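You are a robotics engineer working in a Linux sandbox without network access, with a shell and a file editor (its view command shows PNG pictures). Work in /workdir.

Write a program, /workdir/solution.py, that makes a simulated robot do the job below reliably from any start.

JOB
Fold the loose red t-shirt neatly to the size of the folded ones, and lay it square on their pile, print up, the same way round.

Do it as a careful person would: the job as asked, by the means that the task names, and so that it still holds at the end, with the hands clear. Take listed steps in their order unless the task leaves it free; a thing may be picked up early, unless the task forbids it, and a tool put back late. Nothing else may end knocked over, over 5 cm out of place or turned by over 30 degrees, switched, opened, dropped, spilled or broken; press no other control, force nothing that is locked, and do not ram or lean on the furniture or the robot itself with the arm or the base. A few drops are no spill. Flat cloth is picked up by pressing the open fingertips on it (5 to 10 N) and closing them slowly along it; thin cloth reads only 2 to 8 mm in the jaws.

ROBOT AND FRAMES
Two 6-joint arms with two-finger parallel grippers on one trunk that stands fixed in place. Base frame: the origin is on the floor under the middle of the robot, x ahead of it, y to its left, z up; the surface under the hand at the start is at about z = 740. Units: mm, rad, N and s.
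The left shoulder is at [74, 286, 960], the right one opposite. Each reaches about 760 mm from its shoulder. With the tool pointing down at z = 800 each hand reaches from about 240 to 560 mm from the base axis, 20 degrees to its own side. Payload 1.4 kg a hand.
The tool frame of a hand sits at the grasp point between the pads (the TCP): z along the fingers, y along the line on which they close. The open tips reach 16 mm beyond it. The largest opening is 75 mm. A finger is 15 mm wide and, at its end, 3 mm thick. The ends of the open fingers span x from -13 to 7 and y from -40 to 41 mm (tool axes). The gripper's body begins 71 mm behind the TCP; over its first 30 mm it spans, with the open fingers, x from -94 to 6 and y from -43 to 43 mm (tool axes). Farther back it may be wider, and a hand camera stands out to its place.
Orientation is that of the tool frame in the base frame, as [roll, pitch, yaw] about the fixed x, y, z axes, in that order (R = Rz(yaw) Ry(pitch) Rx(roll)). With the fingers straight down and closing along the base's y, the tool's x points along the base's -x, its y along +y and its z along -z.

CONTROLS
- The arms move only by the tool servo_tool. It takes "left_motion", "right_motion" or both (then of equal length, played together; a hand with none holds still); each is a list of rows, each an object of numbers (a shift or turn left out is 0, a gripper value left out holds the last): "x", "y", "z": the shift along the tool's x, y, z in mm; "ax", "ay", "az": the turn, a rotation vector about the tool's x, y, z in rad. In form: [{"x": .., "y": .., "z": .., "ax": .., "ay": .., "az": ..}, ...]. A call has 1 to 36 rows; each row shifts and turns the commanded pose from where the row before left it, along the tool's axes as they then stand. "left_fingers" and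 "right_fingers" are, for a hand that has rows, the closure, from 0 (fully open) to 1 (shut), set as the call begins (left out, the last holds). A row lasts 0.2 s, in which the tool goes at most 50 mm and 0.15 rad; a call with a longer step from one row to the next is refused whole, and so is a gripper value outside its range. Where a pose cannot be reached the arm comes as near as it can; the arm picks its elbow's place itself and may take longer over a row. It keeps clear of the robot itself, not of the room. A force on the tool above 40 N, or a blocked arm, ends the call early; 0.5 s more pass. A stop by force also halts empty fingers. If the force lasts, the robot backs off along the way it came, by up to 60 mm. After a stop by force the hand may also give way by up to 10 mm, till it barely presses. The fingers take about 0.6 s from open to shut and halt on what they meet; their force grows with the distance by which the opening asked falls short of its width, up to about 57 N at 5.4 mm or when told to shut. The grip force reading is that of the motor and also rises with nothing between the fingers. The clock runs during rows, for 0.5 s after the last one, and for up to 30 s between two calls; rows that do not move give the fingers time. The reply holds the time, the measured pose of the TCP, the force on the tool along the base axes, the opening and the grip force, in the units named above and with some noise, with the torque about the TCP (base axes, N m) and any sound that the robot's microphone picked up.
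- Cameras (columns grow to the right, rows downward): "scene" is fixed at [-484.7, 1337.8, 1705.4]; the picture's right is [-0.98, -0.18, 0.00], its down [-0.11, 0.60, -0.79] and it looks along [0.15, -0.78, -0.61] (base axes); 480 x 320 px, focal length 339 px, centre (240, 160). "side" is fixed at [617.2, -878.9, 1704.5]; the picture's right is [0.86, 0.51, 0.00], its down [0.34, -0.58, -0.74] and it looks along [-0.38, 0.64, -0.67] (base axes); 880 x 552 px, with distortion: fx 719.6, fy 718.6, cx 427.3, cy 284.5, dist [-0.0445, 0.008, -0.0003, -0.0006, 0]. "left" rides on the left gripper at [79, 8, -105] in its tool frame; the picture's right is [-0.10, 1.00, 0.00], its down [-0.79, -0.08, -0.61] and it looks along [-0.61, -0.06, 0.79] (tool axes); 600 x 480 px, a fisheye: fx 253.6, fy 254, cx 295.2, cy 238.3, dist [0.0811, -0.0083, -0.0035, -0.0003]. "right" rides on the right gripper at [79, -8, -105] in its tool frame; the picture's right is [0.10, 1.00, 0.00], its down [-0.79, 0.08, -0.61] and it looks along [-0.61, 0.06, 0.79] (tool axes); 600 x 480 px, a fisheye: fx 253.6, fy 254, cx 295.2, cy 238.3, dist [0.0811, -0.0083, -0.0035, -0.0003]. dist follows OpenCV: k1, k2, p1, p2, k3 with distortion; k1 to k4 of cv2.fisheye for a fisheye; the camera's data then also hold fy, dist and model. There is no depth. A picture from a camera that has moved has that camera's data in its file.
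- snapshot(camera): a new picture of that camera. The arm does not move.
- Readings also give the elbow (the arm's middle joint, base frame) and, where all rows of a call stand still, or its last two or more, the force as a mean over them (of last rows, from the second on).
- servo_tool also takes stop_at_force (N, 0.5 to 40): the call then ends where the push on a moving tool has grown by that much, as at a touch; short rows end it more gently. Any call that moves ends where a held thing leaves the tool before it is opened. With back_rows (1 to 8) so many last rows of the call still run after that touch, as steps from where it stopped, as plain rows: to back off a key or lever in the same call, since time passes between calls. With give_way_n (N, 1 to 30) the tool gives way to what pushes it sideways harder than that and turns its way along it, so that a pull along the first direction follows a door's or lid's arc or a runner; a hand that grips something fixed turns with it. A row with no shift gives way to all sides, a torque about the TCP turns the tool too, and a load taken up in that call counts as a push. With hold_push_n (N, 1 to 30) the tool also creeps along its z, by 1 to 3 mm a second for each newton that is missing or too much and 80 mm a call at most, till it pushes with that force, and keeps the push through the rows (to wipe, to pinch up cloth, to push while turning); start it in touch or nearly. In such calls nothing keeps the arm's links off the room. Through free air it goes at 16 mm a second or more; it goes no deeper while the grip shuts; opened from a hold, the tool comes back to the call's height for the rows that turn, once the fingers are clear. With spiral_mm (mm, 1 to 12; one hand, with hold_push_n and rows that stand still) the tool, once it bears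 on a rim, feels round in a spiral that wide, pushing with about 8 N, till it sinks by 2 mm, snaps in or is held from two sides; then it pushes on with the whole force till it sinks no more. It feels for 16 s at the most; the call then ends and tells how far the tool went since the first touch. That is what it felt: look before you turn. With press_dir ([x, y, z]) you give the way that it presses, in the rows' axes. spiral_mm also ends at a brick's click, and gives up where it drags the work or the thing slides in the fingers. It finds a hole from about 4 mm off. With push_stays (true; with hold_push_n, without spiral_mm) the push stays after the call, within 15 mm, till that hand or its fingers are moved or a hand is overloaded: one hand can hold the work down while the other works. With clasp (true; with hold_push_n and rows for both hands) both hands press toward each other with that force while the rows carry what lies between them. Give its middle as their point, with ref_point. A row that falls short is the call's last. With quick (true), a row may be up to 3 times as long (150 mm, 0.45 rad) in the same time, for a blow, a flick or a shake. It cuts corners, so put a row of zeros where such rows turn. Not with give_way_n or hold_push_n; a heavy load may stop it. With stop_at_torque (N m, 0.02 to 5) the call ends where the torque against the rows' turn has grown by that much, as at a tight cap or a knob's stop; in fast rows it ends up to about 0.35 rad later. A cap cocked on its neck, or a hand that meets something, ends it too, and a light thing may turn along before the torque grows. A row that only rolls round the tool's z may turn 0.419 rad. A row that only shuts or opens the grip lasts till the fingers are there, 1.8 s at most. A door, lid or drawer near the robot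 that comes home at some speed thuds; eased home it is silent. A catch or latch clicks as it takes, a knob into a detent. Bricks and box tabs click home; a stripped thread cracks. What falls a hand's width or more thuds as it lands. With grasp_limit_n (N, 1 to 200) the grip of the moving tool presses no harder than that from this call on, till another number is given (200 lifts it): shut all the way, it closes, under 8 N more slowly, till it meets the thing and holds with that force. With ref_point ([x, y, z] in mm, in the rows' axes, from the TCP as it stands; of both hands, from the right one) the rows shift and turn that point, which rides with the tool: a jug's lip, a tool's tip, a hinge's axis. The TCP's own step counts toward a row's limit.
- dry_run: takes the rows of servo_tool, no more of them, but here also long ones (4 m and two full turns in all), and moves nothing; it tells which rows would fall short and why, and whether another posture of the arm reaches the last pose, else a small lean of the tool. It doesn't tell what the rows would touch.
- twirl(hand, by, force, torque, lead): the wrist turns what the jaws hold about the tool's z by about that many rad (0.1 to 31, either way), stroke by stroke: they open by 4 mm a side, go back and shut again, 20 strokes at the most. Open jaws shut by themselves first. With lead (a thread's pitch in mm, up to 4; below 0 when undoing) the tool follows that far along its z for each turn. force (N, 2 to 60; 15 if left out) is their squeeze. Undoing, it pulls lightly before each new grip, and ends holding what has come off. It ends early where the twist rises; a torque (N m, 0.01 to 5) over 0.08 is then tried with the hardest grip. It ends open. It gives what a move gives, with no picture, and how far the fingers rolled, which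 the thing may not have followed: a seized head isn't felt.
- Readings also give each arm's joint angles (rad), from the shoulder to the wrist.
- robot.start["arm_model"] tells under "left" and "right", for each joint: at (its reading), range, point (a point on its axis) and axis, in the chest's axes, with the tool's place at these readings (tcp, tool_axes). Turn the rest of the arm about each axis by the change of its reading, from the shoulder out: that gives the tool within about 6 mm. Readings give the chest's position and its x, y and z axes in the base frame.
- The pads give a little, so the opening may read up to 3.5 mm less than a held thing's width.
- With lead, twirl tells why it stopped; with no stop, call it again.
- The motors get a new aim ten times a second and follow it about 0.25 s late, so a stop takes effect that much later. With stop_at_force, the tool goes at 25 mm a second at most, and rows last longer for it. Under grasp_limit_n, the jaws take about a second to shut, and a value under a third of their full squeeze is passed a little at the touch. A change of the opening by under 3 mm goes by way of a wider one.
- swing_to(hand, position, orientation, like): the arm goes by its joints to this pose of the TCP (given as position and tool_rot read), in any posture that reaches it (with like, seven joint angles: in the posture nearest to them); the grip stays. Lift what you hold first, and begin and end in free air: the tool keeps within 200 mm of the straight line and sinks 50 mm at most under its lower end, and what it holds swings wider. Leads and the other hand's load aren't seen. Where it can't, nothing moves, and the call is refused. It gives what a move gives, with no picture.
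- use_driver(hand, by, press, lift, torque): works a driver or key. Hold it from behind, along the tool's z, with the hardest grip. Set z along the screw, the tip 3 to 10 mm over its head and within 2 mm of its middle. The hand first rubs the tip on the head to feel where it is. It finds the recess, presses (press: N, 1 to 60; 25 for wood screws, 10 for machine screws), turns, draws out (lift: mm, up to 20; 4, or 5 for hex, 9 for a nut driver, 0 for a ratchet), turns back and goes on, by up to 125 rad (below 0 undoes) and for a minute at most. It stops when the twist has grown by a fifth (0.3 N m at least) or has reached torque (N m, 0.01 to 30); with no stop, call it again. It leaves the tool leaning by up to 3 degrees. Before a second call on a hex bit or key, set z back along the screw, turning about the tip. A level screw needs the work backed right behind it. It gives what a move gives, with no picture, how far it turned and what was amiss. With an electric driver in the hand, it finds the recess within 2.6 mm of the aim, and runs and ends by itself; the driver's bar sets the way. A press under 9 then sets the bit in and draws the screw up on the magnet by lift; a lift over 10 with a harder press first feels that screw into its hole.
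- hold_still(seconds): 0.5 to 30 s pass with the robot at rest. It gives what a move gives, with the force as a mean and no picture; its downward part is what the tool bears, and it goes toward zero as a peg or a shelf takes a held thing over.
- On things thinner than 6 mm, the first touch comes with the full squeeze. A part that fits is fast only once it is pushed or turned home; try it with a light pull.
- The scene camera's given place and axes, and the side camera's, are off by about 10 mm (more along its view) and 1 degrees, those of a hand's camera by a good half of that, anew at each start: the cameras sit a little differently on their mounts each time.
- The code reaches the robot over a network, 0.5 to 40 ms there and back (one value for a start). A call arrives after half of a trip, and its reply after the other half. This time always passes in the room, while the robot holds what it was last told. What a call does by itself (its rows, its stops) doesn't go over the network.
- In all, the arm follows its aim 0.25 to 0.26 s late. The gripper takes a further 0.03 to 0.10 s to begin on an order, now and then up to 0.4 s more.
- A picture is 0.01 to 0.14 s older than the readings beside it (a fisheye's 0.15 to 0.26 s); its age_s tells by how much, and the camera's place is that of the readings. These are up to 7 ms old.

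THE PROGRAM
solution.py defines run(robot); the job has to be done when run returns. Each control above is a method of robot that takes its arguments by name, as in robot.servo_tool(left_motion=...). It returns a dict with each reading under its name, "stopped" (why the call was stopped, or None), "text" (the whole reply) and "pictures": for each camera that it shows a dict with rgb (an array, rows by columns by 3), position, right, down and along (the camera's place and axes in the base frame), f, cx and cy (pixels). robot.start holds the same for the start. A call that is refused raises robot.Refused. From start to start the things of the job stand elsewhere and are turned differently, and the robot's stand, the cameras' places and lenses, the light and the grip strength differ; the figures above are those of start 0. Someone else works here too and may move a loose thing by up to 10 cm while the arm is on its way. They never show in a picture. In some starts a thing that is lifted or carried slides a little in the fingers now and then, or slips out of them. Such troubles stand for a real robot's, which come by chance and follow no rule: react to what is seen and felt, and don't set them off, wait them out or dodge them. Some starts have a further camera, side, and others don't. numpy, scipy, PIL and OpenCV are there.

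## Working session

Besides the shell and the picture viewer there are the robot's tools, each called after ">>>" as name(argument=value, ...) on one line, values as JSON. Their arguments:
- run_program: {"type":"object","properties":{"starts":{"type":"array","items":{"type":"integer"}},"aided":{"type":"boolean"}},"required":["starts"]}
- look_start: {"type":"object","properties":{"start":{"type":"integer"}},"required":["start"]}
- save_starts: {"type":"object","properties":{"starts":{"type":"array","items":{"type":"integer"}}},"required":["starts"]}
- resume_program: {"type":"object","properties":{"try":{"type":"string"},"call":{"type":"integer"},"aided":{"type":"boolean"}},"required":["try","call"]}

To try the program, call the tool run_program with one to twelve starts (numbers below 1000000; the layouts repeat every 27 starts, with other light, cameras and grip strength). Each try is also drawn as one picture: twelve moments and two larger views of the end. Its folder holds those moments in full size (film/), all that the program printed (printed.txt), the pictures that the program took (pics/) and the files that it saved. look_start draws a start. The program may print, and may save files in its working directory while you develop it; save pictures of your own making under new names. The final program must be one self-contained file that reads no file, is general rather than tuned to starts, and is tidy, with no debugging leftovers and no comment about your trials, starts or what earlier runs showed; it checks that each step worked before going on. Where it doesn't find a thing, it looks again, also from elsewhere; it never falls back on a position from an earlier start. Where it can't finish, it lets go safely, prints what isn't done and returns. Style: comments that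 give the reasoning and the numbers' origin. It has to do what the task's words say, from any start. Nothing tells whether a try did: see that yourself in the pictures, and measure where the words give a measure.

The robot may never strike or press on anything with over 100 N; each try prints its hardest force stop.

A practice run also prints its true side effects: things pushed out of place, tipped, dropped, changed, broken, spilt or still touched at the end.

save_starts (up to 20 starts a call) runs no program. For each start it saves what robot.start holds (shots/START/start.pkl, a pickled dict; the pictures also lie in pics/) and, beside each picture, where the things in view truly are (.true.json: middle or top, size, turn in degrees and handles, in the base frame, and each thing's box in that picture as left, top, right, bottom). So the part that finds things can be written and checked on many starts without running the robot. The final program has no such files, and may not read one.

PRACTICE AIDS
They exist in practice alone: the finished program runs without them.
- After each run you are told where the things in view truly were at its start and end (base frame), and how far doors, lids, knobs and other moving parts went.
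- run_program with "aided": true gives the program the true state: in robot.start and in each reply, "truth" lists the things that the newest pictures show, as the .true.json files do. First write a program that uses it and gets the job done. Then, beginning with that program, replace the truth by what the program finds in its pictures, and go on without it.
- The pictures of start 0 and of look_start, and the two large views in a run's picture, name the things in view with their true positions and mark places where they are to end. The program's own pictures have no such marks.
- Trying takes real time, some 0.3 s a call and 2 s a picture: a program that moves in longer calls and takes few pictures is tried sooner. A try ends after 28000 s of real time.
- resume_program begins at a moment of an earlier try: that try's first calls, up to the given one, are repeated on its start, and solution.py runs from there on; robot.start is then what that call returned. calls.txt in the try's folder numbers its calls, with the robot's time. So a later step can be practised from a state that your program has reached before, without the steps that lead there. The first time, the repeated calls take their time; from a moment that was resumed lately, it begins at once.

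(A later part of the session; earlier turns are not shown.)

```bash
cd /workdir; cat dev/p1_view.py
```

```text
# ---------------------------------------------------------------- pictures

RED = 0.15          # (R - G) / (R + G) is about 0.35 on the shirts and below 0 on the table
CLOTH = 5.5         # height at which the outline of flat cloth is seen
APEX = np.array([5.5, 2.1, 16.0])   # the corner of a finger's end that its camera sees (y from the jaw's face)
# A finger's cross-sections as (z, x from, x to, thickness); they fix what it hides.
FINGER = ((16, -13, 5, 3), (-20, -22, 6, 14), (-55, -40, 6, 34), (-75, -40, 6, 34))


class View:
    """A hand camera's picture with the readings that go with it."""

    def __init__(self, hand, arm, picture, reading):
        self.hand, self.arm, self.lens = hand, arm, picture
        self.rgb = picture["rgb"]
        self.q = np.array(reading[hand + "_joint angles"])[arm.used]
        self.tcp = np.array(reading[hand + "_position"], float)
        self.tool = Rotation.from_euler("xyz", reading[hand + "_tool_rot"]).as_matrix()
        self.gap = reading[hand + "_finger_gap"]
        axes = Rotation.from_matrix(np.array([picture[k] for k in ("right", "down", "along")]).T).as_matrix()
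        self.mount = self.tool.T @ (np.asarray(picture["position"]) - self.tcp), self.tool.T @ axes
        self.own = np.zeros(6)          # what this one picture is off by beyond the arm's errors
        self.place()
        colour = cv2.GaussianBlur(self.rgb.astype(np.float32), (0, 0), 0.9)
        r, g, b = cv2.split(colour)
        self.red = (r - g) / (r + g + 14)
        self.light = g
        # The table is the bluest large thing in view, by 0.05 to 0.2 as the camera's colour cast has it.
        blue = (b - r) / (b + r + 14)
        arm.table_blue = max(arm.table_blue, np.percentile(np.where(self.unhidden() & (g > 30), blue, -1), 90))
        self.blue = blue - (0.65 * arm.table_blue - 0.025)      # above 0 on the table, below on grey and white

    def mounted(self, error):
        return self.mount[0] + error[12:15], turn(error[9:12]) @ self.mount[1]

    def pose(self, error=None):
        error = self.arm.error if error is None else error
        shift, rotation = self.arm.correction(self.q, error)
        position, axes = self.mounted(error)
        tool = rotation @ self.tool
        return self.tcp + shift + tool @ position + self.own[3:], turn(self.own[:3]) @ tool @ axes

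    def place(self):
        self.position, self.axes = self.pose()

    def pixels(self, rays):
        """Fisheye projection of directions in camera axes."""
        k, across = self.lens["dist"], np.hypot(rays[..., 0], rays[..., 1]) + 1e-9
        t = np.minimum(np.arctan2(across, rays[..., 2]), 1.5)
        scale = t * (1 + t**2 * (k[0] + t**2 * (k[1] + t**2 * (k[2] + t**2 * k[3])))) / across
        return np.stack([self.lens["cx"] + self.lens["f"] * scale * rays[..., 0],
                         self.lens["cy"] + self.lens["fy"] * scale * rays[..., 1]], -1)

    def rays(self, pixels):
        k = self.lens["dist"]
        a = (pixels - [self.lens["cx"], self.lens["cy"]]) / [self.lens["f"], self.lens["fy"]]
        t = bent = np.linalg.norm(a, axis=-1, keepdims=True) + 1e-9
        for _ in range(8):
            t = bent / (1 + t**2 * (k[0] + t**2 * (k[1] + t**2 * (k[2] + t**2 * k[3]))))
        return np.concatenate([a * np.sin(t) / bent, np.cos(t)], -1)

    def project(self, points):
        return self.pixels((points - self.position) @ self.axes)

    def ground(self, rays, height):
        """Where rays (camera axes) meet the level plane at this height over the table."""
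        d = rays @ self.axes.T
        return self.position[:2] + d[..., :2] * ((TABLE + height - self.position[2]) / np.minimum(d[..., 2], -1e-3))[..., None]

    def on_hand(self, points, error=None):
        """Pixels of points given in tool axes."""
        position, axes = self.mounted(self.arm.error if error is None else error)
        return self.pixels((points - position) @ axes)

    def unhidden(self):
        """Mask of the pixels inside the lens's circle that the hand itself does not cover."""
        hidden = np.zeros(self.rgb.shape[:2], np.uint8)
        for side in (-1, 1):
            corners = [[x, side * (self.gap / 2 + y), z] for z, x0, x1, w in FINGER for x in (x0, x1) for y in (0, w)]
            cv2.fillConvexPoly(hidden, cv2.convexHull(self.on_hand(np.array(corners, float)).astype(np.int32)), 1)
        top = int(self.on_hand(np.array([6.0, 0.0, -55.0]))[1])
        hidden[top:] = 1
        margin = 5 if self.arm.error.any() else 13      # the camera's mount is 10 px off until calibrated
        hidden = cv2.dilate(hidden, cv2.getStructuringElement(cv2.MORPH_ELLIPSE, (2 * margin + 1,) * 2))
        lens = np.zeros_like(hidden)
        cv2.circle(lens, (int(self.lens["cx"]), int(self.lens["cy"])), 292, 1, -1)
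        lens[:3] = lens[:, :3] = lens[:, -3:] = 0
        return (lens > 0) & (hidden == 0)

    def brown(self):
        """Mask of wood and card: reddish too, but (G - B) / (R - B) is about 0.3 on them and 0.1 on the cloth."""
        r, g, b = cv2.split(cv2.GaussianBlur(self.rgb.astype(np.float32), (0, 0), 2))
        yellow = (g - b) / np.maximum(r - b, 10)
        reddish = cv2.erode((self.red > RED).astype(np.uint8), np.ones((5, 5), np.uint8)) > 0
        brown = reddish & (yellow > np.percentile(np.r_[yellow[reddish], 1], 10) + 0.12)
        return cv2.dilate(cv2.erode(brown.astype(np.uint8), np.ones((7, 7), np.uint8)), np.ones((13, 13), np.uint8)) > 0

    def edges(self):
        """Rays to the red's border, rays a pixel farther out, and whether table (else print) lies there."""
        def sample(image, p):
            return cv2.remap(image.astype(np.float32), p[None].astype(np.float32), None, cv2.INTER_LINEAR)[0]
        mask = cv2.morphologyEx((self.red > RED).astype(np.uint8), cv2.MORPH_OPEN, np.ones((3, 3), np.uint8))
        found = [c[::2, 0] for c in cv2.findContours(mask, cv2.RETR_LIST, cv2.CHAIN_APPROX_NONE)[0] if len(c) > 12]
        p = np.vstack(found + [np.zeros((1, 2))]).astype(float)
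        smooth = cv2.GaussianBlur(np.clip(self.red, -0.1, 0.4), (0, 0), 1.3)
        out = -unit(np.c_[sample(cv2.Sobel(smooth, -1, 1, 0), p), sample(cv2.Sobel(smooth, -1, 0, 1), p)])
        inner, outer = sample(self.red, p - 3 * out), sample(self.red, p + 3 * out)
        for _ in range(2):      # slide each point to where the redness is halfway between its sides
            slope = np.maximum(sample(self.red, p - out) - sample(self.red, p + out), 0.04) / 2
            p += out * np.clip((sample(self.red, p) - (inner + outer) / 2) / slope, -1, 1)[:, None]
        lighter = sample(self.light, p + 2 * out) / (sample(self.light, p - 3 * out) + 1)
        table = (sample(self.blue, p + 4 * out) > -0.015) & (sample(self.light, p + 4 * out) > 18)
        white = ~table & (lighter > 1.5) & (sample(self.light, p + 2 * out) > 110)
        keep = (table | white) & (inner > RED + 0.03) & (sample(self.unhidden(), p) > 0.99) & (sample(self.blue, p - 3 * out) < -0.05)
        return self.rays(p[keep]), self.rays((p + out)[keep]), table[keep]


def fingertips(views):
    """Pixels of both fingers' ends. Only the fingers stay dark in every one of a hand's pictures."""
    bright = np.max([v.rgb.max(2) for v in views], 0).astype(np.float32)
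    tips = []
    for side in (-1, 1):
        x, y = views[0].on_hand(APEX * [1, side, 1] + [0, side * views[0].gap / 2, 0]).astype(int)
        window = bright[y - 30:y + 45, x - 35:x + 35]
        dark = (window < (np.percentile(window, 8) + np.median(window[:12])) / 2).astype(np.uint8)
        _, label, stats, _ = cv2.connectedComponentsWithStats(dark)
        rows, columns = np.nonzero(label == 1 + np.argmax(stats[1:, cv2.CC_STAT_AREA]))
        end = rows <= rows.min() + 2
        tips.append([x - 35 + columns[end].mean(), y - 30 + rows.min() - 0.5])
    return np.array(tips)


def calibrate(views, arms, region):
    """Fit the arms' errors so that all pictures put the shirt's outline and print in the same place.

    Returns each picture's median misfit in mm."""
    size = len(Arm.SPREAD)
    first = {hand: i * size for i, hand in enumerate(HANDS)}
    spread = np.r_[Arm.SPREAD, Arm.SPREAD, np.tile([0.003] * 3 + [0.7] * 3, len(views))]
    edges = [v.edges() for v in views]
    seen = {hand: fingertips([v for v in views if v.hand == hand]) for hand in HANDS}
    for gate in (45, 35, 25, 18, 12, 8, 6, 4, 4, 3, 3):
        state = np.r_[arms["left"].error, arms["right"].error, np.concatenate([v.own for v in views])]
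        H, g = np.diag(spread**-2), -state / spread**2
        clouds = []
        for i, (view, (rays, beyond, table)) in enumerate(zip(views, edges)):
            # How the camera turns and shifts with each unknown.
            moves = np.zeros((6, len(state)))
            moves[:, 2 * size + 6 * i:2 * size + 6 * i + 6] = np.eye(6)
            for k, step in enumerate(np.diag(Arm.SPREAD * 0.05)):
                position, axes = view.pose(view.arm.error + step)
                moves[:, first[view.hand] + k] = np.r_[turn_of(axes @ view.axes.T), position - view.position] / step[k]
            # The hands are read right to a few millimetres, whatever their turn.
            arm_only = moves.copy()
            arm_only[:, 2 * size:] = arm_only[:, first[view.hand] + 9:first[view.hand] + 15] = 0
            shift = view.arm.correction(view.q)[0]
            J = arm_only[3:] + np.cross(arm_only[:3].T, view.tcp + shift - view.position).T
            H += J.T @ J * 0.05
            g -= J.T @ shift * 0.05
            p = view.ground(rays, CLOTH)
            reach = np.c_[p - view.position[:2], np.full(len(p), TABLE + CLOTH - view.position[2])]
            use = (np.linalg.norm(reach[:, :2], axis=1) < -1.6 * reach[:, 2]) & region(p, gate + 15) & (table | (gate <= 8))
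            along = view.ground(unit(rays + 0.004 * np.cross(rays, unit(beyond - rays))), CLOTH) - p
            normal = unit(along[:, ::-1] * [1, -1])
            pixel = ((view.ground(beyond, CLOTH) - p) * normal).sum(1)
            normal *= np.sign(pixel)[:, None]
            parallax = (reach[:, :2] * normal).sum(1) / -reach[:, 2]
            lifted = np.c_[normal, parallax]
            J = np.c_[np.cross(reach, lifted), lifted]
            clouds.append([x[use] for x in (p, normal, table, J, pixel, parallax)] + [moves])
        keys = [np.c_[p, gate * 1.5 * normal, 1e3 * table] for p, normal, table, *_ in clouds]
        misfits = [[] for _ in views]
        for b, (pb, nb, _, Jb, sb, hb, mb) in enumerate(clouds):
            tree = cKDTree(keys[b])
            for a, (pa, na, table, Ja, sa, ha, ma) in enumerate(clouds):
                if a == b or min(len(pa), len(pb)) < 20:
                    continue
                distance, j = tree.query(keys[a], distance_upper_bound=gate + 2)
                i = np.nonzero(np.isfinite(distance))[0]
                j = j[i]
                miss = ((pa[i] - pb[j]) * unit(na[i] + nb[j])).sum(1)
                # Folded edges stand up to 10 mm higher than flat ones, so unlike viewing angles count less.
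                noise = 0.3 + 0.25 * (sa[i]**2 + sb[j]**2) + (np.where(table[i], 4, 1) * (ha[i] - hb[j]))**2 + (gate / 4)**2 * (gate > 4)
                weight = 0.3 / len(views) / (noise + miss**2)
                J, moves = np.c_[Ja[i], -Jb[j]], np.vstack([ma, mb])
                H += moves.T @ (J.T * weight @ J) @ moves
                g -= moves.T @ (J.T @ (weight * miss))
                misfits[a].append(np.abs(miss))
        for hand in HANDS:
            view = next(v for v in views if v.hand == hand)
            ends = np.array([APEX * [1, side, 1] + [0, side * view.gap / 2, 0] for side in (-1, 1)])
            now = view.on_hand(ends).ravel()
            J = np.zeros((4, len(state)))
            for k, step in enumerate(np.diag(Arm.SPREAD * 0.05)):
                J[:, first[hand] + k] = (view.on_hand(ends, view.arm.error + step).ravel() - now) / step[k]
            H += J.T @ J
            g += J.T @ (seen[hand].ravel() - now)
        state += np.linalg.solve(H, g)
        for hand in HANDS:
            arms[hand].error = state[first[hand]:first[hand] + size].copy()
        for view, own in zip(views, state[2 * size:].reshape(-1, 6)):
            view.own = own.copy()
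            view.place()
    return [np.median(np.concatenate(m + [[9.0]])) for m in misfits]


GRID = 2.0                                              # mm per cell of the plan of the table
PLAN_X, PLAN_Y = np.arange(80, 900, GRID), np.arange(-760, 640, GRID)


def densify(polygon, spacing=3.0):
    """Evenly spaced points of a closed anticlockwise polygon, and its outward normals there."""
    closed = np.vstack([polygon, polygon[:1]])
    length = np.r_[0, np.cumsum(np.linalg.norm(np.diff(closed, axis=0), axis=1))]
    s = np.arange(0, length[-1], spacing)
    points = np.c_[np.interp(s, length, closed[:, 0]), np.interp(s, length, closed[:, 1])]
    along = unit(np.roll(points, -2, 0) - np.roll(points, 2, 0))
    return points, along[:, ::-1] * [1, -1]


class Patch:
    """One connected red area on the table: its outline, and the cells of white print in it."""

    def __init__(self, contour, white, table):
        corner = [PLAN_X[0], PLAN_Y[0]]
        polygon = contour[:, 0, ::-1] * GRID + corner
        if cv2.contourArea(polygon.astype(np.float32), oriented=True) < 0:
            polygon = polygon[::-1]
        points, self.normals = densify(np.mean([np.roll(polygon, k, 0) for k in (-1, 0, 1)], 0))
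        self.points = points + self.normals * GRID / 2       # contours run through the border cells' middles
        inside = cv2.drawContours(np.zeros(white.shape, np.uint8), [contour], -1, 1, -1)
        cells = np.argwhere(inside) * GRID + corner
        self.area, self.centre = len(cells) * GRID**2, cells.mean(0)
        # White specks along the outline are glare on its edge, not print.
        self.print = np.argwhere(cv2.erode(inside, np.ones((7, 7), np.uint8)) & white) * GRID + corner
        # Where no table shows beyond the outline and its shadow, it is only the end of the view.
        beyond = np.array([(self.points + mm * self.normals - corner) / GRID for mm in (5, 9, 14)])
        beyond = np.clip(beyond, 0, np.array(table.shape) - 1).astype(int)
        self.seen = table[beyond[..., 0], beyond[..., 1]].any(0)

    def farthest(self, direction):
        reach = self.points @ unit(direction)
        return self.points[reach > reach.max() - 1.5].mean(0)

    def depth(self, point):
        """Distance of a point from the outline, positive inside."""
        return cv2.pointPolygonTest(self.points.astype(np.float32), (float(point[0]), float(point[1])), True)


def plan(views, height):
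    """Masks over the plan's cells at this height: red, bare table and white print."""
    cells = np.stack(np.meshgrid(PLAN_X, PLAN_Y, [TABLE + height], indexing="ij"), -1)[:, :, 0]
    red, table, white = np.zeros((3,) + cells.shape[:2], bool)
    for view in views:
        pixels = view.project(cells).astype(np.float32)
        redness, blueness, light, free = (cv2.remap(image.astype(np.float32), pixels, None, cv2.INTER_LINEAR)
                                          for image in (view.red, view.blue, view.light, view.unhidden() & ~view.brown()))
        free = (free > 0.99) & (np.linalg.norm(cells[..., :2] - view.position[:2], axis=-1) < 2.2 * (view.position[2] - TABLE))
        is_red, is_blue = free & (redness > RED), free & (redness < RED) & (blueness > 0)
        if not is_red.any() or not is_blue.any():
            continue
        red |= is_red
        white |= free & ~is_red & (blueness < 0.02) & (light > 1.6 * np.median(light[is_red]))
        table |= is_blue & (light > 0.4 * np.median(light[is_blue]))
    return red, table, white


def patches(views, height=CLOTH):
    """The red areas that the views show, largest first, as seen at this height over the table."""
    red, table, white = plan(views, height)
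    # A raised edge hides the table behind it from one side only: what any view shows as table is table.
    cloth, kernel = (red & ~table).astype(np.uint8), np.ones((3, 3), np.uint8)
    cloth = cv2.morphologyEx(cv2.morphologyEx(cloth, cv2.MORPH_CLOSE, kernel), cv2.MORPH_OPEN, kernel)
    contours = cv2.findContours(cloth, cv2.RETR_EXTERNAL, cv2.CHAIN_APPROX_NONE)[0]
    found = [Patch(c, white, table) for c in contours if cv2.contourArea(c) * GRID**2 > 4000]
    return sorted(found, key=lambda patch: -patch.area)


def table_span(views):
    """The x at which the table top begins and ends."""
    red, table, _ = plan(views, 0.0)
    top = cv2.morphologyEx((red | table).astype(np.uint8), cv2.MORPH_OPEN, np.ones((7, 7), np.uint8))
    _, label, stats, _ = cv2.connectedComponentsWithStats(top)
    top = (label == 1 + np.argmax(stats[1:, cv2.CC_STAT_AREA]))[:, np.abs(PLAN_Y) < 400]
    top = top[:, top.any(0)]
    return float(np.median(PLAN_X[np.argmax(top, 0)])), float(np.median(PLAN_X[::-1][np.argmax(top[::-1], 0)]))
```

```bash
cd /workdir; cat dev/p2_motion.py dev/p3_shapes.py dev/p5_run.py
```

```text
# ---------------------------------------------------------------- moving the hands

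class Trouble(Exception):
    """A step did not work."""


class Hands:
    """Moves of both arms. A pose is (point between the fingers' ends, tool axes), as they truly stand."""

    HOVER = 14.0        # height over the cloth's support from which a hand feels its way down
    TRAVEL = 75.0       # height of the fingertips on the way; the tape gun is 58 mm high
    SQUEEZE = 25        # N; holds the shirt's weight many times over

    def __init__(self, robot):
        self.robot, self.reading = robot, dict(robot.start)
        chest = np.array(robot.start["chest position"])
        self.arms = {hand: Arm(robot.start["arm_model"][hand], chest) for hand in HANDS}
        self.sent, self.aim = {}, {}        # the commanded pose as the robot reckons it, and in truth
        for hand in HANDS:
            self.adopt(hand, self.read(hand))

    def angles(self, hand):
        return np.array(self.reading[hand + "_joint angles"])[self.arms[hand].used]

    def read(self, hand):
        return np.array(self.reading[hand + "_position"], float), Rotation.from_euler("xyz", self.reading[hand + "_tool_rot"]).as_matrix()

    def corrected(self, hand, pose):
        shift, rotation = self.arms[hand].correction(self.angles(hand))
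        return pose[0] + shift + rotation @ pose[1] @ TIP, rotation @ pose[1]

    def tip(self, hand):
        return self.corrected(hand, self.read(hand))[0]

    def holds(self, hand):
        """Shut jaws read under 1 mm when empty."""
        return 1.0 < self.reading[hand + "_finger_gap"] < 20

    def adopt(self, hand, sent):
        self.sent[hand], self.aim[hand] = sent, self.corrected(hand, sent)

    def believe(self, hand, tip):
        """Take the command to stand at this point: pressing moves it by an amount that is not told."""
        self.adopt(hand, (self.sent[hand][0] + tip - self.aim[hand][0], self.sent[hand][1]))

    def servo(self, rows, gap, options):
        arguments = dict(options)
        for hand in rows:
            arguments[hand + "_motion"] = [dict(zip(("x", "y", "z", "ax", "ay", "az"), map(float, row))) for row in rows[hand]]
            opening = gap.get(hand) if isinstance(gap, dict) else gap
            if opening is not None:
                arguments[hand + "_fingers"] = float(1 - opening / OPEN)
        try:
            self.reading.update(self.robot.servo_tool(**arguments))
            moving = any(np.any(rows[hand]) for hand in rows)
            why = self.reading["stopped"] or (moving and "out of reach" in self.reading["text"] and "out of reach")
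        except self.robot.Refused as refusal:
            why = str(refusal)
        if why:
            for hand in rows:
                self.adopt(hand, self.read(hand))
            raise Trouble("a move was cut short: %s" % why)

    def stay(self, hands, rows=1, gap=None, **options):
        self.servo({hand: np.zeros((rows, 6)) for hand in hands}, gap, options)

    def commands(self, hand, path):
        """The poses to command for a path: leaned outward where reach asks for it, with the arm's errors undone."""
        arm, index = self.arms[hand], np.arange(len(path))
        leans, poses = np.zeros(len(path)), path
        for _ in range(2):      # the joints' limits hold for the poses as read, which the first round finds
            leans += [arm.lean_needed(tip, R) for tip, R in poses]
            leans = (leans - 4 * np.abs(index - index[:, None])).max(1)     # eased in and out over the neighbours
            q, poses = self.angles(hand), []
            for (tip, R), degrees in zip(path, leans):
                R = lean(R, tip[:2] - arm.base, degrees)
                q = arm.angles(tip - R @ TIP, R, q)
                shift, rotation = arm.correction(q)
                poses.append((tip - shift + (rotation.T @ R - R) @ TIP, arm.within_roll(tip, rotation.T @ R)))
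        return [self.sent[hand]] + [(tip - R @ TIP, R) for tip, R in poses]

    def follow(self, paths, gap=None, step=46.0, **options):
        """Take the hands along their paths, in step with each other, at most step mm a row."""
        count = max(len(path) for path in paths.values())
        paths = {hand: self.commands(hand, path + path[-1:] * (count - len(path))) for hand, path in paths.items()}
        cost = np.max([[max(np.linalg.norm(b[0] - a[0]) / step, np.linalg.norm(turn_of(a[1].T @ b[1])) / 0.14, 1e-3)
                        for a, b in zip(path, path[1:])] for path in paths.values()], 0)
        total = np.r_[0, np.cumsum(cost)]
        marks = np.interp(np.linspace(0, total[-1], int(np.ceil(total[-1])) + 1)[1:], total, np.arange(count + 1))
        for first in range(0, len(marks), 36):
            rows = {hand: [] for hand in paths}
            for hand, path in paths.items():
                for mark in marks[first:first + 36]:
                    i = min(int(mark), count - 1)
                    (p0, R0), (p1, R1) = self.sent[hand], blend(path[i], path[i + 1], mark - i)
                    rows[hand].append(np.r_[R0.T @ (p1 - p0), turn_of(R0.T @ R1)])
                    self.sent[hand] = p1, R1
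            self.servo(rows, gap, options)
        for hand in paths:
            self.adopt(hand, self.sent[hand])

    def move(self, goals, **options):
        """Straight moves through a list of poses for each hand; axes left out stay as they are."""
        paths = {}
        for hand, poses in goals.items():
            paths[hand], last = [], self.aim[hand]
            for tip, R in poses:
                pose = np.array(tip, float), last[1] if R is None else R
                paths[hand] += [blend(last, pose, t) for t in (0.25, 0.5, 0.75, 1.0)]
                last = pose
        self.follow(paths, **options)

    def travel(self, goals, gap=None, clear=0.0):
        """Go to poses by way of a height that clears everything on the table."""
        level = TABLE + clear + self.TRAVEL
        raised = lambda tip: np.r_[tip[:2], max(tip[2], level)]
        self.move({hand: [(raised(self.aim[hand][0]), None), (raised(tip), R), (tip, R)] for hand, (tip, R) in goals.items()}, gap=gap)

    def settle(self, goals, within=2.5):
        """Joint friction leaves a hand some millimetres off: command the rest."""
        for _ in range(3):
            misses = {hand: tip - self.tip(hand) for hand, tip in goals.items()}
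            if max(np.abs(miss * [1, 1, 0.6]).max() for miss in misses.values()) < within:
                break
            self.follow({hand: [(self.aim[hand][0] + 0.85 * miss, self.aim[hand][1])] for hand, miss in misses.items()})

    def upright(self, hand, xy, yaw):
        """The steepest tool that reaches a spot with both fingertips level, closing as nearly across yaw as may be."""
        arm = self.arms[hand]
        outward = bearing(xy - arm.base)
        off = np.clip(wrap(yaw - outward), -110, 110)       # the hand rolls 118 degrees either way
        for share in (1.0, 0.8, 0.6, 0.4, 0.2, 0.0):
            for tilt in range(0, 42 if share < 0.5 else 26, 2):
                R = down(outward + off * share, tilt if abs(off * share) < 90 else -tilt)
                if not any(arm.lean_needed(at(xy, z), R) for z in (-15, 30)):
                    return R
        raise Trouble("the %s hand does not reach %s" % (hand, np.round(xy)))

    def touch(self, spots, gap, force, height=0.0):
        """Set the fingertips down on spots (hand: point, axes) and press."""
        self.travel({hand: (at(xy, height + self.HOVER + 3), R) for hand, (xy, R) in spots.items()}, gap, height)
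        self.settle({hand: at(xy, height + self.HOVER) for hand, (xy, R) in spots.items()})
        self.stay(spots, 8, hold_push_n=force)

    def lift_off(self, hands, by):
        """End a press and rise; the command then lies about 10 mm under the cloth."""
        for hand in hands:
            self.believe(hand, np.r_[self.aim[hand][0][:2], self.tip(hand)[2] - 10])
        self.move({hand: [(self.aim[hand][0] + UP * (by + 10), None)] for hand in hands}, step=25)
        for hand in hands:
            self.believe(hand, self.tip(hand) + UP * 3)

    def pinch(self, spots, gap, force=5, height=0.0):
        """Pinch up the cloth at spots. Returns the hands that hold nothing."""
        self.touch(spots, gap, force, height)
        self.stay(spots, gap=0, hold_push_n=force, grasp_limit_n=self.SQUEEZE)
        self.lift_off(spots, 12)
        return [hand for hand in spots if not self.holds(hand)]

    def wipe(self, track, force, stops=(0.2, 0.55, 1.0), step=20.0):
        """Slide pressing hands along track(t), t from 0 to 1, making up at each stop what they lag."""
        lead = {hand: self.aim[hand][0][:2] - xy for hand, (xy, R) in track(0.0).items()}
        lag = {hand: xy - self.tip(hand)[:2] for hand, (xy, R) in track(0.0).items()}
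        for t0, t1 in zip((0.0,) + stops, stops):
            paths = {hand: [] for hand in lead}
            for share in np.linspace(0, 1, 6)[1:]:
                for hand, (xy, R) in track(t0 + (t1 - t0) * share).items():
                    paths[hand].append((np.r_[xy + lead[hand] + lag[hand] * min(1, 2 * share), self.aim[hand][0][2]], R))
            self.follow(paths, step=step, hold_push_n=force)
            for hand, (xy, R) in track(t1).items():
                lead[hand], lag[hand] = lead[hand] + lag[hand], xy - self.tip(hand)[:2]

    def look(self, hands=HANDS):
        time.sleep(0.4)     # a picture is up to 0.26 s old, and the arm has to be at rest in it
        views = []
        for hand in hands:
            self.reading.update(self.robot.snapshot(camera=hand))
            views.append(View(hand, self.arms[hand], self.reading["pictures"][hand], self.reading))
        return views


# ---------------------------------------------------------------- shapes

# Half the outline of the flat shirt in mm, measured in pictures of it: u runs from the hem to
# the neck, where it is 0. Neck, collar tip, shoulder, cuff's top and bottom, armpit, hem corner.
HALF = np.array([(1, 0), (4, 30), (15, 54), (2, 72), (-11, 100), (-30, 150), (-52, 200), (-88, 265),
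                 (-181, 210), (-171, 175), (-420, 175)], float)
CUFF, ARMPIT, HEM = HALF[7], HALF[9], HALF[10]
PATTERN, PATTERN_NORMALS = densify(np.vstack([HALF, HALF[:0:-1] * [1, -1]]))


def align(points, normals, model, model_normals, frame, gates):
    """Move a frame till a model outline, given in it, lies on observed outline points.

    Returns the frame and how many millimetres of the model's outline are matched."""
    for gate in gates:
        tree = cKDTree(np.c_[frame.local(points), 1.2 * gate * normals @ np.array([frame.u, frame.v]).T])
        distance, nearest = tree.query(np.c_[model, 1.2 * gate * model_normals], distance_upper_bound=gate)
        i = np.nonzero(np.isfinite(distance))[0]
        if len(i) < 12:
            return frame, 0.0
        p, n = model[i], model_normals[i]
        middle = p.mean(0)
        miss = ((frame.local(points[nearest[i]]) - p) * n).sum(1)
        J = np.c_[n, (p - middle)[:, 0] * n[:, 1] - (p - middle)[:, 1] * n[:, 0]]
        weight = 1 / (1 + (4 * miss / gate)**2)
        du, dv, angle = np.linalg.solve(J.T * weight @ J + np.diag([0.3, 0.3, 1000]), J.T @ (weight * miss))
        frame = Frame(Frame(frame(*(middle + [du, dv])), frame.angle + np.degrees(angle))(*-middle), frame.angle + np.degrees(angle))
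    return frame, 3.0 * np.sum(np.abs(miss) < 5)


def fit_shirt(patch, frame, part=lambda u, v: u < np.inf, gates=(60, 45, 35, 25, 18, 12, 10, 10)):
    """The frame of the pattern, or of a part of it, that lies best on a patch's outline."""
    use = part(*PATTERN.T)
    return align(patch.points[patch.seen], patch.normals[patch.seen], PATTERN[use], PATTERN_NORMALS[use], frame, gates)


def find_shirt(patch):
    """The pattern's frame, whichever way the shirt lies: folded-over parts simply find no match."""
    guesses = (Frame(patch.centre - heading(angle) * HEM[0] * 0.45, angle) for angle in range(0, 360, 20))
    return max((fit_shirt(patch, guess) for guess in guesses), key=lambda fit: fit[1])


def drift(old, new, spot, count):
    """How far the count outline points nearest to a spot have shifted between two looks; None if they differ."""
    near = np.nonzero(new.seen)[0]
    near = near[np.argsort(np.linalg.norm(new.points[near] - spot, axis=1))[:count]]
    frame, matched = align(old.points, old.normals, new.points[near] - spot, new.normals[near], Frame(spot, 0), (40, 28, 20, 14, 10))
    return spot - frame.origin if matched > max(60, 1.5 * len(near)) else None


def line_through(points, outward):
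    """A frame on the straight line through most of the points, its u across the line, near the bearing outward."""
    if len(points) < 10:
        raise Trouble("an edge of the shirt is not to be seen")
    out = Frame(points.mean(0), outward)
    u, v = out.local(points).T
    weight = 1.0 * (u > np.percentile(u, 80) - 60)
    for _ in range(8):
        slope, offset = np.polyfit(v, u, 1, w=weight)
        weight = 1 / np.hypot(1, (u - offset - slope * v) / 2)
    return Frame(out(offset, 0), outward - np.degrees(np.arctan(slope)))


def straight_edge(patch, frame, side, span):
    """The line of the outline that faces side (u, v), within a span across that way."""
    outward, across = frame.angle + bearing(side), frame.local(patch.points) @ np.abs(side[::-1])
    facing = patch.seen & (patch.normals @ heading(outward) > 0.75)
    return line_through(patch.points[facing & (across > span[0]) & (across < span[1])], outward)


def crossing(a, b):
    """Where two lines meet."""
    return np.linalg.solve([a.u, b.u], [a.u @ a.origin, b.u @ b.origin])


def mirrored(point, line):
    """A point's image in the line through a frame's origin across its u."""
    return point - 2 * line.local(point)[0] * line.u


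def rectangle(patch, toward):
    """Centre frame and size (length, width) of the box round a patch, its u the side nearest to a bearing."""
    def spans(angle):
        return np.percentile(Frame((0, 0), angle).local(patch.points), (4, 96), axis=0)
    angle = min(toward + np.arange(-45, 45, 0.5), key=lambda a: np.prod(np.diff(spans(a), axis=0)))
    low, high = spans(angle)
    return Frame(Frame((0, 0), angle)(*(low + high) / 2), angle), high - low


def patch_near(views, near, height):
    """The red area that covers a spot, or else lies nearest to it."""
    found = patches(views, height)
    if not found:
        raise Trouble("no shirt is to be seen")
    return max(found, key=lambda patch: patch.depth(near))


def packet_in(patch):
    """Frame (u toward the collar) and size of a folded shirt: its print lies toward its fold."""
    if len(patch.print) < 400:      # a quarter of the print's cells
        raise Trouble("the print is not to be seen on top")
    return rectangle(patch, bearing(patch.centre - patch.print.mean(0)))


def arc(start, end, R):
    """Poses that carry an edge over a fold: flatter than a half circle, so that the cloth stays slack."""
    t = np.linspace(0, 1, 11)[1:]
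    along = 0.5 * t + 0.25 * (1 - np.cos(np.pi * t))
    heights = 12 + 8 * t + 0.33 * np.linalg.norm(end - start) * np.abs(np.sin(np.pi * t))**0.8
    return [(at(start + (end - start) * share, height), R) for share, height in zip(along, heights)]


def between(a, b, t, pivot):
    """The frame a share t of the way from a to b, with its point pivot going straight."""
    angle = a.angle + wrap(b.angle - a.angle) * t
    return Frame(Frame(a(*pivot) + (b(*pivot) - a(*pivot)) * t, angle)(*-np.array(pivot)), angle)


def trailing(start, goal):
    """Frames at the corner by which a packet is drawn from start to goal.

    The packet follows like a trailer whose axle lies two thirds along its diagonal,
    so that axle has to run on a curve that begins and ends along the diagonal."""
    diagonal = 43.0
    axle = 160 * heading(diagonal)
    # The more it comes from the side, the shorter the last bend: its underside has to meet the pile's
    # far corner before its fold does. Cloth turns some degrees less than a trailer; the rim turns it on.
    aside = bearing(goal.local(start.origin))
    bend, lag = (np.interp(aside, (63, 80, 96), values) for values in ((0.48, 0.34, 0.17), (-5, -2, 1)))
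    goal = Frame(goal.origin, goal.angle + lag)
    a, d = start(*axle), goal(*axle)
    b = a - 0.12 * np.linalg.norm(d - a) * heading(start.angle + diagonal)
    c = d + bend * np.linalg.norm(d - a) * heading(goal.angle + diagonal)
    t = np.linspace(0, 1, 61)[:, None]**1.5
    points = (1 - t)**3 * a + 3 * t * (1 - t)**2 * b + 3 * t**2 * (1 - t) * c + t**3 * d
    behind = (1 - t)**2 * (a - b) + 2 * t * (1 - t) * (b - c) + t**2 * (c - d)
    return [Frame(Frame(p, bearing(q) - diagonal)(*-axle), bearing(q) - diagonal) for p, q in zip(points, behind)]


def run(robot):
    job = Job(robot)
    steps = (("find the shirt and the pile", job.survey, 3),
             ("fold in the first side", job.first_fold, 4),
             ("fold in the second side", job.second_fold, 4),
             ("fold the shirt across", job.cross_fold, 3),
             ("lay it on the pile", job.put_on_pile, 3),
             ("have it lie square on the pile", job.square_up, 2))
    for done, (_, step, tries) in enumerate(steps):
        reason = job.attempt(step, tries)
        if reason:
            print("Not done: %s (%s)." % (", ".join(name for name, _, _ in steps[done:]), reason))
            return
    print("Done: %s." % job.report)
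```

```bash
cd /workdir; cat dev/mk.py dev/dbg.py dev/var.py dev/show.py dev/ld.py dev/tlen.py dev/tover.py dev/fin.py dev/pats.py; ls runs | tail -30
```

```text
# mk.py [run:step ...] : build the development solution, with checkpoints to resume from
import sys,pickle,base64,zlib,os
os.chdir('/workdir'); C=[]
for a in sys.argv[1:]:
    run,step=a.split(':'); step,_,as_=step.partition('='); S=pickle.load(open(f'runs/{run}/log.pkl','rb'))['saved'][step]; C.append((as_ or step,S)); print(run,step,'call',S['n'])
src=''.join(open(f'dev/{f}.py').read() for f in('p0_base','p1_view','p2_motion','p3_shapes','p4_job','dbg','var'))
open('solution.py','w').write(src+'CHECKPOINTS=%r\n'%base64.b64encode(zlib.compress(pickle.dumps(C))))


# ================================================================ development only
import pickle, base64, sys, traceback, zlib
np.set_printoptions(suppress=True, linewidth=200, precision=1)
_T = []
def note(*a):
    if not _T: _T.append(open('trace.txt', 'w'))
    print(*a, file=_T[0]); _T[0].flush()
NECKS={0:(601,24),1:(672,46),2:(650,-153),3:(647,0),4:(649,78),5:(691,38),6:(590,-37),7:(566,-78),8:(624,140),9:(591,68),10:(700,-25),11:(722,11),12:(611,-126),13:(621,103),14:(631,94),15:(629,55),16:(678,95),17:(621,-5),18:(656,71),19:(660,46),20:(645,42),21:(601,62),22:(603,75),23:(769,-117),24:(644,77),25:(695,86),26:(629,97)}
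class Spy:
    def __init__(s, r): s.r = r; s.start = r.start; s.Refused = r.Refused; s.n = 0; s.step = ''; s.truth = {}; s.t0 = time.time(); s.job = None; s.k = 0; s.views = []; s.keep(r.start)
    def keep(s, o):
        for t in o.get('truth', []): s.truth[t['name'] + ('2' if 'folded' in t['name'] and t['centre'][2] < 760 else '')] = t
    def servo_tool(s, **a):
        o = s.r.servo_tool(**a); s.n += 1; s.keep(o); H = s.job.hands; H.reading.update(o)
        f = sys._getframe(1); who = []
        while f and f.f_code.co_name != 'run': who.append(f.f_code.co_name); f = f.f_back
        line = f"{s.n:3d} t={o['clock']:5.1f} r={time.time()-s.t0:4.0f} {'.'.join(w for w in who[::-1] if w not in ('servo','follow','move','attempt','first_fold','wrapped'))}"
        for h in HANDS:
            if h + '_motion' in a:
                line += f" | {h[0]} n{len(a[h+'_motion'])} {(H.tip(h)-[0,0,TABLE]).round().astype(int)} off{(H.read(h)[0]-H.sent[h][0]).round().astype(int)} F{np.round(o[h+'_force']).astype(int)} g{o[h+'_finger_gap']}"
        note(line, o['stopped'] or '', *[l for l in o['text'].split('\n') if 'reach' in l or 'short' in l])
        return o
    def snapshot(s, camera):
        o = s.r.snapshot(camera=camera); s.n += 1; s.keep(o); return o
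    def __getattr__(s, k): return getattr(s.r, k)
def ortho(v, h, X, Y):
    cells = np.stack(np.meshgrid(X, Y, [TABLE + h], indexing='ij'), -1)[:, :, 0]
    px = v.project(cells).astype(np.float32); free = cv2.remap(v.unhidden().astype(np.float32), px, None, cv2.INTER_LINEAR) > .99
    d = np.linalg.norm(cells - v.position, axis=-1)
    return cv2.remap(v.rgb, px, None, cv2.INTER_CUBIC), np.where(free, d / (v.position[2] - TABLE) * d, 1e9)
def record(views, tag):
    s = SPY[0]; s.k += 1
    s.views.append((s.k, s.step, tag, s.n, [dict(v.__dict__, red=None, blue=None, light=None, rgb=cv2.imencode('.png', v.rgb)[1], lens={k: x for k, x in v.lens.items() if k != 'rgb'}, arm=None, error=v.arm.error.copy()) for v in views], dict(s.truth)))
_look = Hands.look
def look(self, hands=HANDS):
    views = _look(self, hands); record(views, 'look'); return views
Hands.look = look
def spy_side():
    s = SPY[0]
    if 'side' in s.cams: s.snapshot('side'); note('    side picture, call', s.n)
def peek(H, hands): H.look(list(hands))
_stay = Hands.stay
def stay(self, hands, rows=1, gap=None, **o):
    if PEEK and gap is not None: peek(self, hands)
    _stay(self, hands, rows, gap, **o)
    if PEEK and gap: peek(self, hands); spy_side()
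Hands.stay = stay
SPY = []; V = {}
def logged(name):
    f = globals()[name]
    def g(*a, **k):
        r = f(*a, **k); who = sys._getframe(1).f_code.co_name
        show = lambda x: '%s %.1f' % (x.origin.round(), x.angle) if isinstance(x, Frame) else ' '.join(map(show, x)) if isinstance(x, tuple) else str(np.round(x, 1)) if x is not None else 'None'
        if who[0] != '<' and who != 'packet_in': note('    %s@%s' % (name, who), show(a[2]) if name == 'drift' else '', show(r))
        return r
    globals()[name] = g
for _n in ('fit_shirt', 'find_shirt', 'drift', 'rectangle', 'packet_in', 'straight_edge', 'calibrate'): logged(_n)
def _init(self, *a): Exception.__init__(self, *a); note('    TROUBLE', *a)
Trouble.__init__ = _init
STEPS = dict(survey=3, first_fold=4, second_fold=4, cross_fold=3, put_on_pile=3, inspect=2)
def state(job):
    pack = lambda x: ('F', x.origin, x.angle) if isinstance(x, Frame) else ('P', x.__dict__) if isinstance(x, Patch) else ('x', x)
    H = job.hands
    return dict(job={k: pack(x) for k, x in job.__dict__.items() if k != 'hands'}, sent=dict(H.sent), aim=dict(H.aim), arms={h: dict(H.arms[h].__dict__) for h in HANDS},
                reading={k: x for k, x in H.reading.items() if k not in ('pictures', 'truth')}, n=SPY[0].n, cams=SPY[0].cams, layout=SPY[0].layout, truth=dict(SPY[0].truth))
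def restore(robot, S):
    job = Job.__new__(Job); H = job.hands = Hands.__new__(Hands); H.robot = robot; H.sent = S['sent']; H.aim = S['aim']; H.reading = S['reading']; H.arms = {}
    for h in HANDS: H.arms[h] = Arm.__new__(Arm); H.arms[h].__dict__.update(S['arms'][h])
    job.back = 800.
    for k, x in S['job'].items():
        if x[0] == 'P': p = Patch.__new__(Patch); p.__dict__.update(x[1])
        setattr(job, k, Frame(*x[1:]) if x[0] == 'F' else p if x[0] == 'P' else x[1])
    return job
SUB = ['bring_near', 'take_shoulder', 'open_hem', 'take_hem', 'turn_over']; saved = {}
def wrap_sub(name):
    f = getattr(Job, name)
    def wrapped(self):
        saved[name] = state(self); note('  --', name, 'after call', SPY[0].n); return f(self)
    wrapped.__name__ = name; setattr(Job, name, wrapped)
for _n in SUB: wrap_sub(_n)
Job.inspect = Job.square_up
def run(robot):
    s = Spy(robot); SPY[:] = [s]; steps = list(STEPS)
    if robot.start.get('clock', 1) > 0.5 or 'arm_model' not in robot.start:
        here = np.r_[robot.start.get('left_position', [0]*3), robot.start.get('right_position', [0]*3)]; now = robot.start.get('clock', 0)
        step, S = min(pickle.loads(zlib.decompress(base64.b64decode(CHECKPOINTS))), key=lambda c: np.abs(np.r_[c[1]['reading']['left_position'], c[1]['reading']['right_position']] - here).sum() + abs(c[1]['reading']['clock'] - now))
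        job = restore(s, S); s.n = S['n']; s.cams = S['cams']; s.layout = S['layout']; s.truth = dict(S['truth'], **s.truth); steps = SUB[SUB.index(step):] + steps[2:] if step in SUB else steps[steps.index(step):]; note('resumed', step, s.layout, list(robot.start), here, S['reading']['left_position'])
    else:
        job = Job(s); s.cams = list(robot.start['pictures']); T = s.truth.get('red t-shirt')
        s.layout = min(NECKS, key=lambda k: np.hypot(*(np.array(NECKS[k]) - T['neck'][:2]))) if T else -1
    s.job = job; V.update(VARIANTS.get(s.layout, {})); note('layout', s.layout, V)
    try:
        for step in steps:
            s.step = step; saved[step] = state(job); note('==', step, 'after call', s.n)
            why = job.attempt(getattr(job, step), STEPS[step]); spy_side()
            if why: print('FAILED', step, repr(why)); note('FAILED', repr(why)); break
            note('   ', {k: (x.origin.round().tolist(), round(x.angle, 1)) if isinstance(x, Frame) else np.round(x, 1).tolist() for k, x in job.__dict__.items() if isinstance(x, (Frame, float, tuple, np.ndarray)) or k == 'misfit' and step == 'survey'})
            T = s.truth.get('red t-shirt')
            if T: note('    TRUTH', *[(k, T.get(k)) for k in ('own_corners', 'neck', 'top_z', 'corners')])
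            if step.replace('turn_over', 'first_fold') == V.get('until', UNTIL): break
        saved['end'] = state(job); print(job.report); note('    result', job.report)
    except Exception:
        print(s.step, traceback.format_exc()[-700:]); note(traceback.format_exc())
        try: job.hands.stay(HANDS, gap=40); job.look_from(CLOSER)
        except Exception: pass
    finally:
        pickle.dump(dict(saved=saved, views=s.views, arms={h: job.hands.arms[h].__dict__ for h in HANDS}), open('log.pkl', 'wb'))
_follow = Hands.follow
def follow(self, paths, gap=None, step=46.0, **o):
    if len(paths.get('right', ())) == 60: note('PATH', [(p - [0, 0, TABLE]).round(1).tolist() for p, _ in paths['right']])
    return _follow(self, paths, gap, step, **o)
Hands.follow = follow
def truly(tag):
    T = SPY[0].truth; S, P = T.get('red t-shirt'), T.get('folded red t-shirt')
    if S and P:
        f = Frame(P['centre'][:2], P['yaw'] + 90); c = f.local(np.array(S['corners'])); l = c - c.mean(0)
        note('    ' + tag, 'corners', c[np.argsort(np.arctan2(l[:, 1], l[:, 0]))].round().tolist(), 'neck', f.local(np.array(S['neck'])).round(), 'top', S['top_z'], 'pile', P['centre'], P['yaw'])
    else: note('    ' + tag)
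_tug = Job.tug
def tug(self, *a):
    truly('TUG %s %.1f w%.0f' % (self.pile.local(a[0].origin).round(), a[0].angle - self.pile.angle, a[1])); _tug(self, *a); spy_side()
Job.tug = tug
_sq = Job.square_up
def square_up(self):
    try: _sq(self)
    finally: truly('END')
Job.inspect = square_up
PEEK = False; UNTIL = 'inspect'
VARIANTS = {}
# show.py out cols mm_per_px regex runs... : plan views of a run's looks ("step k" matched by regex); env BOX=x0,x1,y0,y1  H=height RAW=1
import sys,re,os,pickle
exec(''.join(open('/workdir/dev/%s.py'%f).read() for f in('p0_base','p1_view','p2_motion','p3_shapes')))
def load(run):
    L=pickle.load(open(f'/workdir/runs/{run}/log.pkl','rb')); out=[]
    for k,step,tag,n,vs,truth in L['views']:
        views=[]
        for d in vs:
            arm=Arm.__new__(Arm); arm.__dict__.update(L['arms'][d['hand']]); v=View.__new__(View); v.__dict__.update(d); v.arm=arm; v.rgb=cv2.imdecode(d['rgb'],1); v.place(); views.append(v)
        out.append((k,step,n,views,truth))
    return L,out
def colours(v):
    r,g,b=cv2.split(cv2.GaussianBlur(v.rgb.astype(np.float32),(0,0),0.9)); v.red=(r-g)/(r+g+14); v.blue=(b-r)/(b+r+14)-(0.65*getattr(v.arm,'table_blue',.12)-0.025); v.light=g; return v
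def ortho(v,h,X,Y):
    cells=np.stack(np.meshgrid(X,Y,[TABLE+h],indexing='ij'),-1)[:,:,0]
    px=v.project(cells).astype(np.float32); free=cv2.remap(v.unhidden().astype(np.float32),px,None,cv2.INTER_LINEAR)>.99
    d=np.linalg.norm(cells-v.position,axis=-1); im=cv2.remap(v.rgb,px,None,cv2.INTER_CUBIC).astype(np.float32)
    red=(im[...,0]>1.5*im[...,1])&free
    if red.sum()>50: im*=200/np.percentile(im[...,0][red],70)
    return np.clip(im,0,255).astype(np.uint8),np.where(free,d/(v.position[2]-TABLE)*d,1e9)
def mosaic(views,h,box,s):
    X=np.arange(box[1],box[0],-s); Y=np.arange(box[3],box[2],-s); o=[ortho(v,h,X,Y) for v in views]
    w=np.array([a[1] for a in o]); im=np.take_along_axis(np.array([a[0] for a in o]),w.argmin(0)[None,...,None],0)[0]; im[w.min(0)>1e8]=0
    im=np.ascontiguousarray(im[...,::-1])
    for x in range(0,900,100):
        for y in range(-800,700,100):
            c=(int((box[3]-y)/s),int((box[1]-x)/s)); cv2.drawMarker(im,c,(0,255,255) if y==0 and x==400 else (255,255,255),cv2.MARKER_CROSS,5)
    return im
def sheet(ims,cols,out):
    H=max(i.shape[0] for i in ims); W=max(i.shape[1] for i in ims); ims=[np.pad(i,((0,H-i.shape[0]+2),(0,W-i.shape[1]+2),(0,0))) for i in ims]
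    while len(ims)%cols: ims.append(ims[0]*0)
    cv2.imwrite(out,np.vstack([np.hstack(ims[i:i+cols]) for i in range(0,len(ims),cols)]))
if __name__=='__main__':
    out,cols,s,rx=sys.argv[1],int(sys.argv[2]),float(sys.argv[3]),sys.argv[4]; ims=[]
    box=[float(x) for x in os.environ.get('BOX','130,760,-340,380').split(',')]
    for run in sys.argv[5:]:
        L,looks=load(run); last={}
        for k,step,n,views,truth in looks: last[step]=k
        for k,step,n,views,truth in looks:
            name=f"{step} {k}"+(' last' if last[step]==k else '')
            if not re.search(rx,name): continue
            if os.environ.get('RAW'):
                for v in views:
                    x0,y0,x1,y1=[int(x) for x in os.environ.get('CROP','100,40,500,360').split(',')]
                    im=v.rgb[y0:y1,x0:x1,::-1].astype(np.float32); im=(255*np.clip(im/np.percentile(im,99.5),0,1)**.75).astype(np.uint8); im=cv2.resize(im,None,fx=1/s,fy=1/s,interpolation=cv2.INTER_CUBIC)
                    cv2.putText(im,f'{run[:3]}/{run[9:]} {name} {v.hand[0]}',(4,14),0,0.45,(0,255,255),1); ims.append(im)
                continue
            im=mosaic(views,float(os.environ.get('H',6)),box,s); cv2.putText(im,f'{run[:3]}/{run[9:]} {name}',(4,14),0,0.45,(0,255,255),1); ims.append(im)
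    sheet(ims,cols,'/workdir/view/'+out+'.png')
import pickle,glob,json,cv2,numpy as np
def load_run(run):
    """start dict and list of (tag of the step before, camera, reading+picture)"""
    L=pickle.load(open(run+'/log.pkl','rb')); out=[]
    def pic(f):
        c=json.load(open(f[:-4]+'.json')); c['rgb']=cv2.imread(f)[...,::-1].copy()
        for k in('position','right','down','along','dist'):
            if k in c: c[k]=np.array(c[k])
        return c
    start=dict(L[0][1]); start['pictures']={c:pic(f'{run}/pics/000_{c}.png') for c in('left','right')}
    fs=sorted(f for f in glob.glob(run+'/pics/*.png') if '/000_' not in f); k=0; prev=''; last=dict(start)
    for tag,o,c in L[1:]:
        last.update(o)
        if tag.startswith('snap'):
            cam=tag[5:]; r=dict(last); r['pictures']={cam:pic(fs[k])}; r['file']=fs[k]; k+=1; out.append((prev,cam,r))
        else: prev=tag
    return start,out
import sys,glob,re; sys.path.insert(0,'/workdir/dev')
from show import *
np.set_printoptions(suppress=True,precision=0,linewidth=220)
def fr(T,toward):
    c=np.array(T['corners'])[:,:2]; m=c.mean(0); l=Frame(m,toward).local(c); o=np.argsort(np.arctan2(l[:,1],l[:,0])); c=c[o]
    f=Frame((c[0]+c[3])/2,bearing(c[3]-c[0])-90); n=f.local(np.array(T['neck'])); h=f.local(np.array(T['own_corners'][:2]))
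    return 'far',f.local(c[1:3])[:,0],'w %3.0f %3.0f'%(np.linalg.norm(c[3]-c[0]),np.linalg.norm(c[2]-c[1])),'neck',n,'hem',h[:,0],'d %3.0f'%(h[:,0].mean()-n[0]),'top',T['top_z']
for f in sorted(glob.glob('/workdir/runs/0[3-9]*/log.pkl')):
    run=f.split('/')[-2]; L=pickle.load(open(f,'rb')); S=L['saved']
    if 'put_on_pile' not in S or (len(sys.argv)>1 and not re.search(sys.argv[1],run)): continue
    T0=S['put_on_pile']['truth']; T1=L['views'][-1][5]
    print(run[:3]+'/'+run[9:],*fr(T0['red t-shirt'],0),'|',*fr(T1['red t-shirt'],0))
import sys,glob,re; sys.path.insert(0,'/workdir/dev')
from show import *
np.set_printoptions(suppress=True,precision=0,linewidth=220)
for f in sorted(glob.glob('/workdir/runs/0[3-9]*/log.pkl')):
    run=f.split('/')[-2]
    if not re.search(sys.argv[1],run): continue
    L,looks=load(run); ls=[l for l in looks if l[1]=='inspect']
    if len(ls)<2: continue
    J=L['saved']['inspect']['job']; pile=Frame(*J['pile'][1:]); size=J['size'][1]
    for a,b in zip(ls[::2],ls[1::2]):
        st=patch_near([colours(a[3][0]),colours(b[3][0])],pile.origin,54); u,v=pile.local(st.points).T
        over={s:np.array([np.median(s*v[(np.abs(u-e)<15)&(s*v>40)]) for e in(-65,65)])-size[1]/2-4 for s in(1,-1)}
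        T=b[4]; S,P=T.get('red t-shirt'),T.get('folded red t-shirt'); x=''
        if S:
            g=Frame(P['centre'][:2],P['yaw']+90); c=g.local(np.array(S['corners'])); l=c-c.mean(0); c=c[np.argsort(np.arctan2(l[:,1],l[:,0]))]
            x='true L %s R %s'%(np.interp((-65,65),c[[3,2],0],c[[3,2],1])-94.5,-np.interp((-65,65),c[[0,1],0],c[[0,1],1])-94.5)+' pile err %s'%g.local(pile.origin)
        print(run[:3]+'/'+run[9:],'L',over[1],'R',over[-1],'max',np.round([np.sort(v)[-4]-size[1]/2-4,np.sort(-v)[-4]-size[1]/2-4]),'u',np.round([np.sort(u)[3],np.sort(u)[-4]]),'w %.0f'%J.get('width',[0,0])[1],x)
# fin.py runs... : the true end state in the pile's frame
import sys; sys.path.insert(0,'/workdir/dev')
from show import *
np.set_printoptions(suppress=True,precision=0,linewidth=200)
for run in sys.argv[1:]:
    L=pickle.load(open(f'/workdir/runs/{run}/log.pkl','rb')); T=L['views'][-1][5]; P=T['folded red t-shirt']; S=T['red t-shirt']; f=Frame(P['centre'][:2],P['yaw']+90)
    c=f.local(np.array(S['corners'])); J=L['saved'].get('end',{}).get('job',{})
    print(run,'corners',c[np.argsort(np.arctan2(c[:,1],c[:,0]))].round().tolist(),'neck',f.local(np.array(S['neck'])),'own',f.local(np.array(S['own_corners'])).round().tolist(),'top',S['top_z'],'middle',f.local(np.array(S['centre'])))
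# pats.py runs... : the stack from above at each look of the last step, in the pile's true frame
import sys; sys.path.insert(0,'/workdir/dev')
from show import *
ims=[]; k=1.25; n=250
for run in sys.argv[1:]:
    L,looks=load(run); ls=[l for l in looks if l[1]=='inspect']; row=[]
    for l in ls[::2][:8]:
        P=l[4]['folded red t-shirt']; f=Frame(P['centre'][:2],P['yaw']+90); g=(n/2-np.arange(n))*k; U,V=np.meshgrid(g,g,indexing='ij'); px=lambda p:tuple(int(round(n/2-c/k)) for c in p[::-1])
        pts=np.dstack([f(U,V),np.full((n,n),792)]); v,w=l[3][0],ls[ls.index(l)+1][3][0]
        a,b=[cv2.remap(x.rgb,x.project(pts).astype(np.float32),None,cv2.INTER_CUBIC)[...,::-1] for x in(v,w)]
        im=np.ascontiguousarray(np.where((V>0)[...,None],a,b)); cv2.rectangle(im,px((114.5,94.5)),px((-114.5,-94.5)),(0,255,255),1); cv2.putText(im,run[:3]+'/'+run[9:],(4,12),0,0.4,(255,255,255),1); ims.append(im)
sheet(ims,5,'/workdir/view/a.png')
036_start38
037_start12
037_start13
037_start14
037_start17
037_start19
037_start22
037_start26
037_start4
037_start6
038_start13
039_start4
040_start4
041_start38
042_start38
043_start38
044_start38
045_start38
046_start11
046_start12
046_start13
046_start14
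046_start15
046_start17
046_start2
046_start20
046_start23
046_start25
046_start26
046_start6
```

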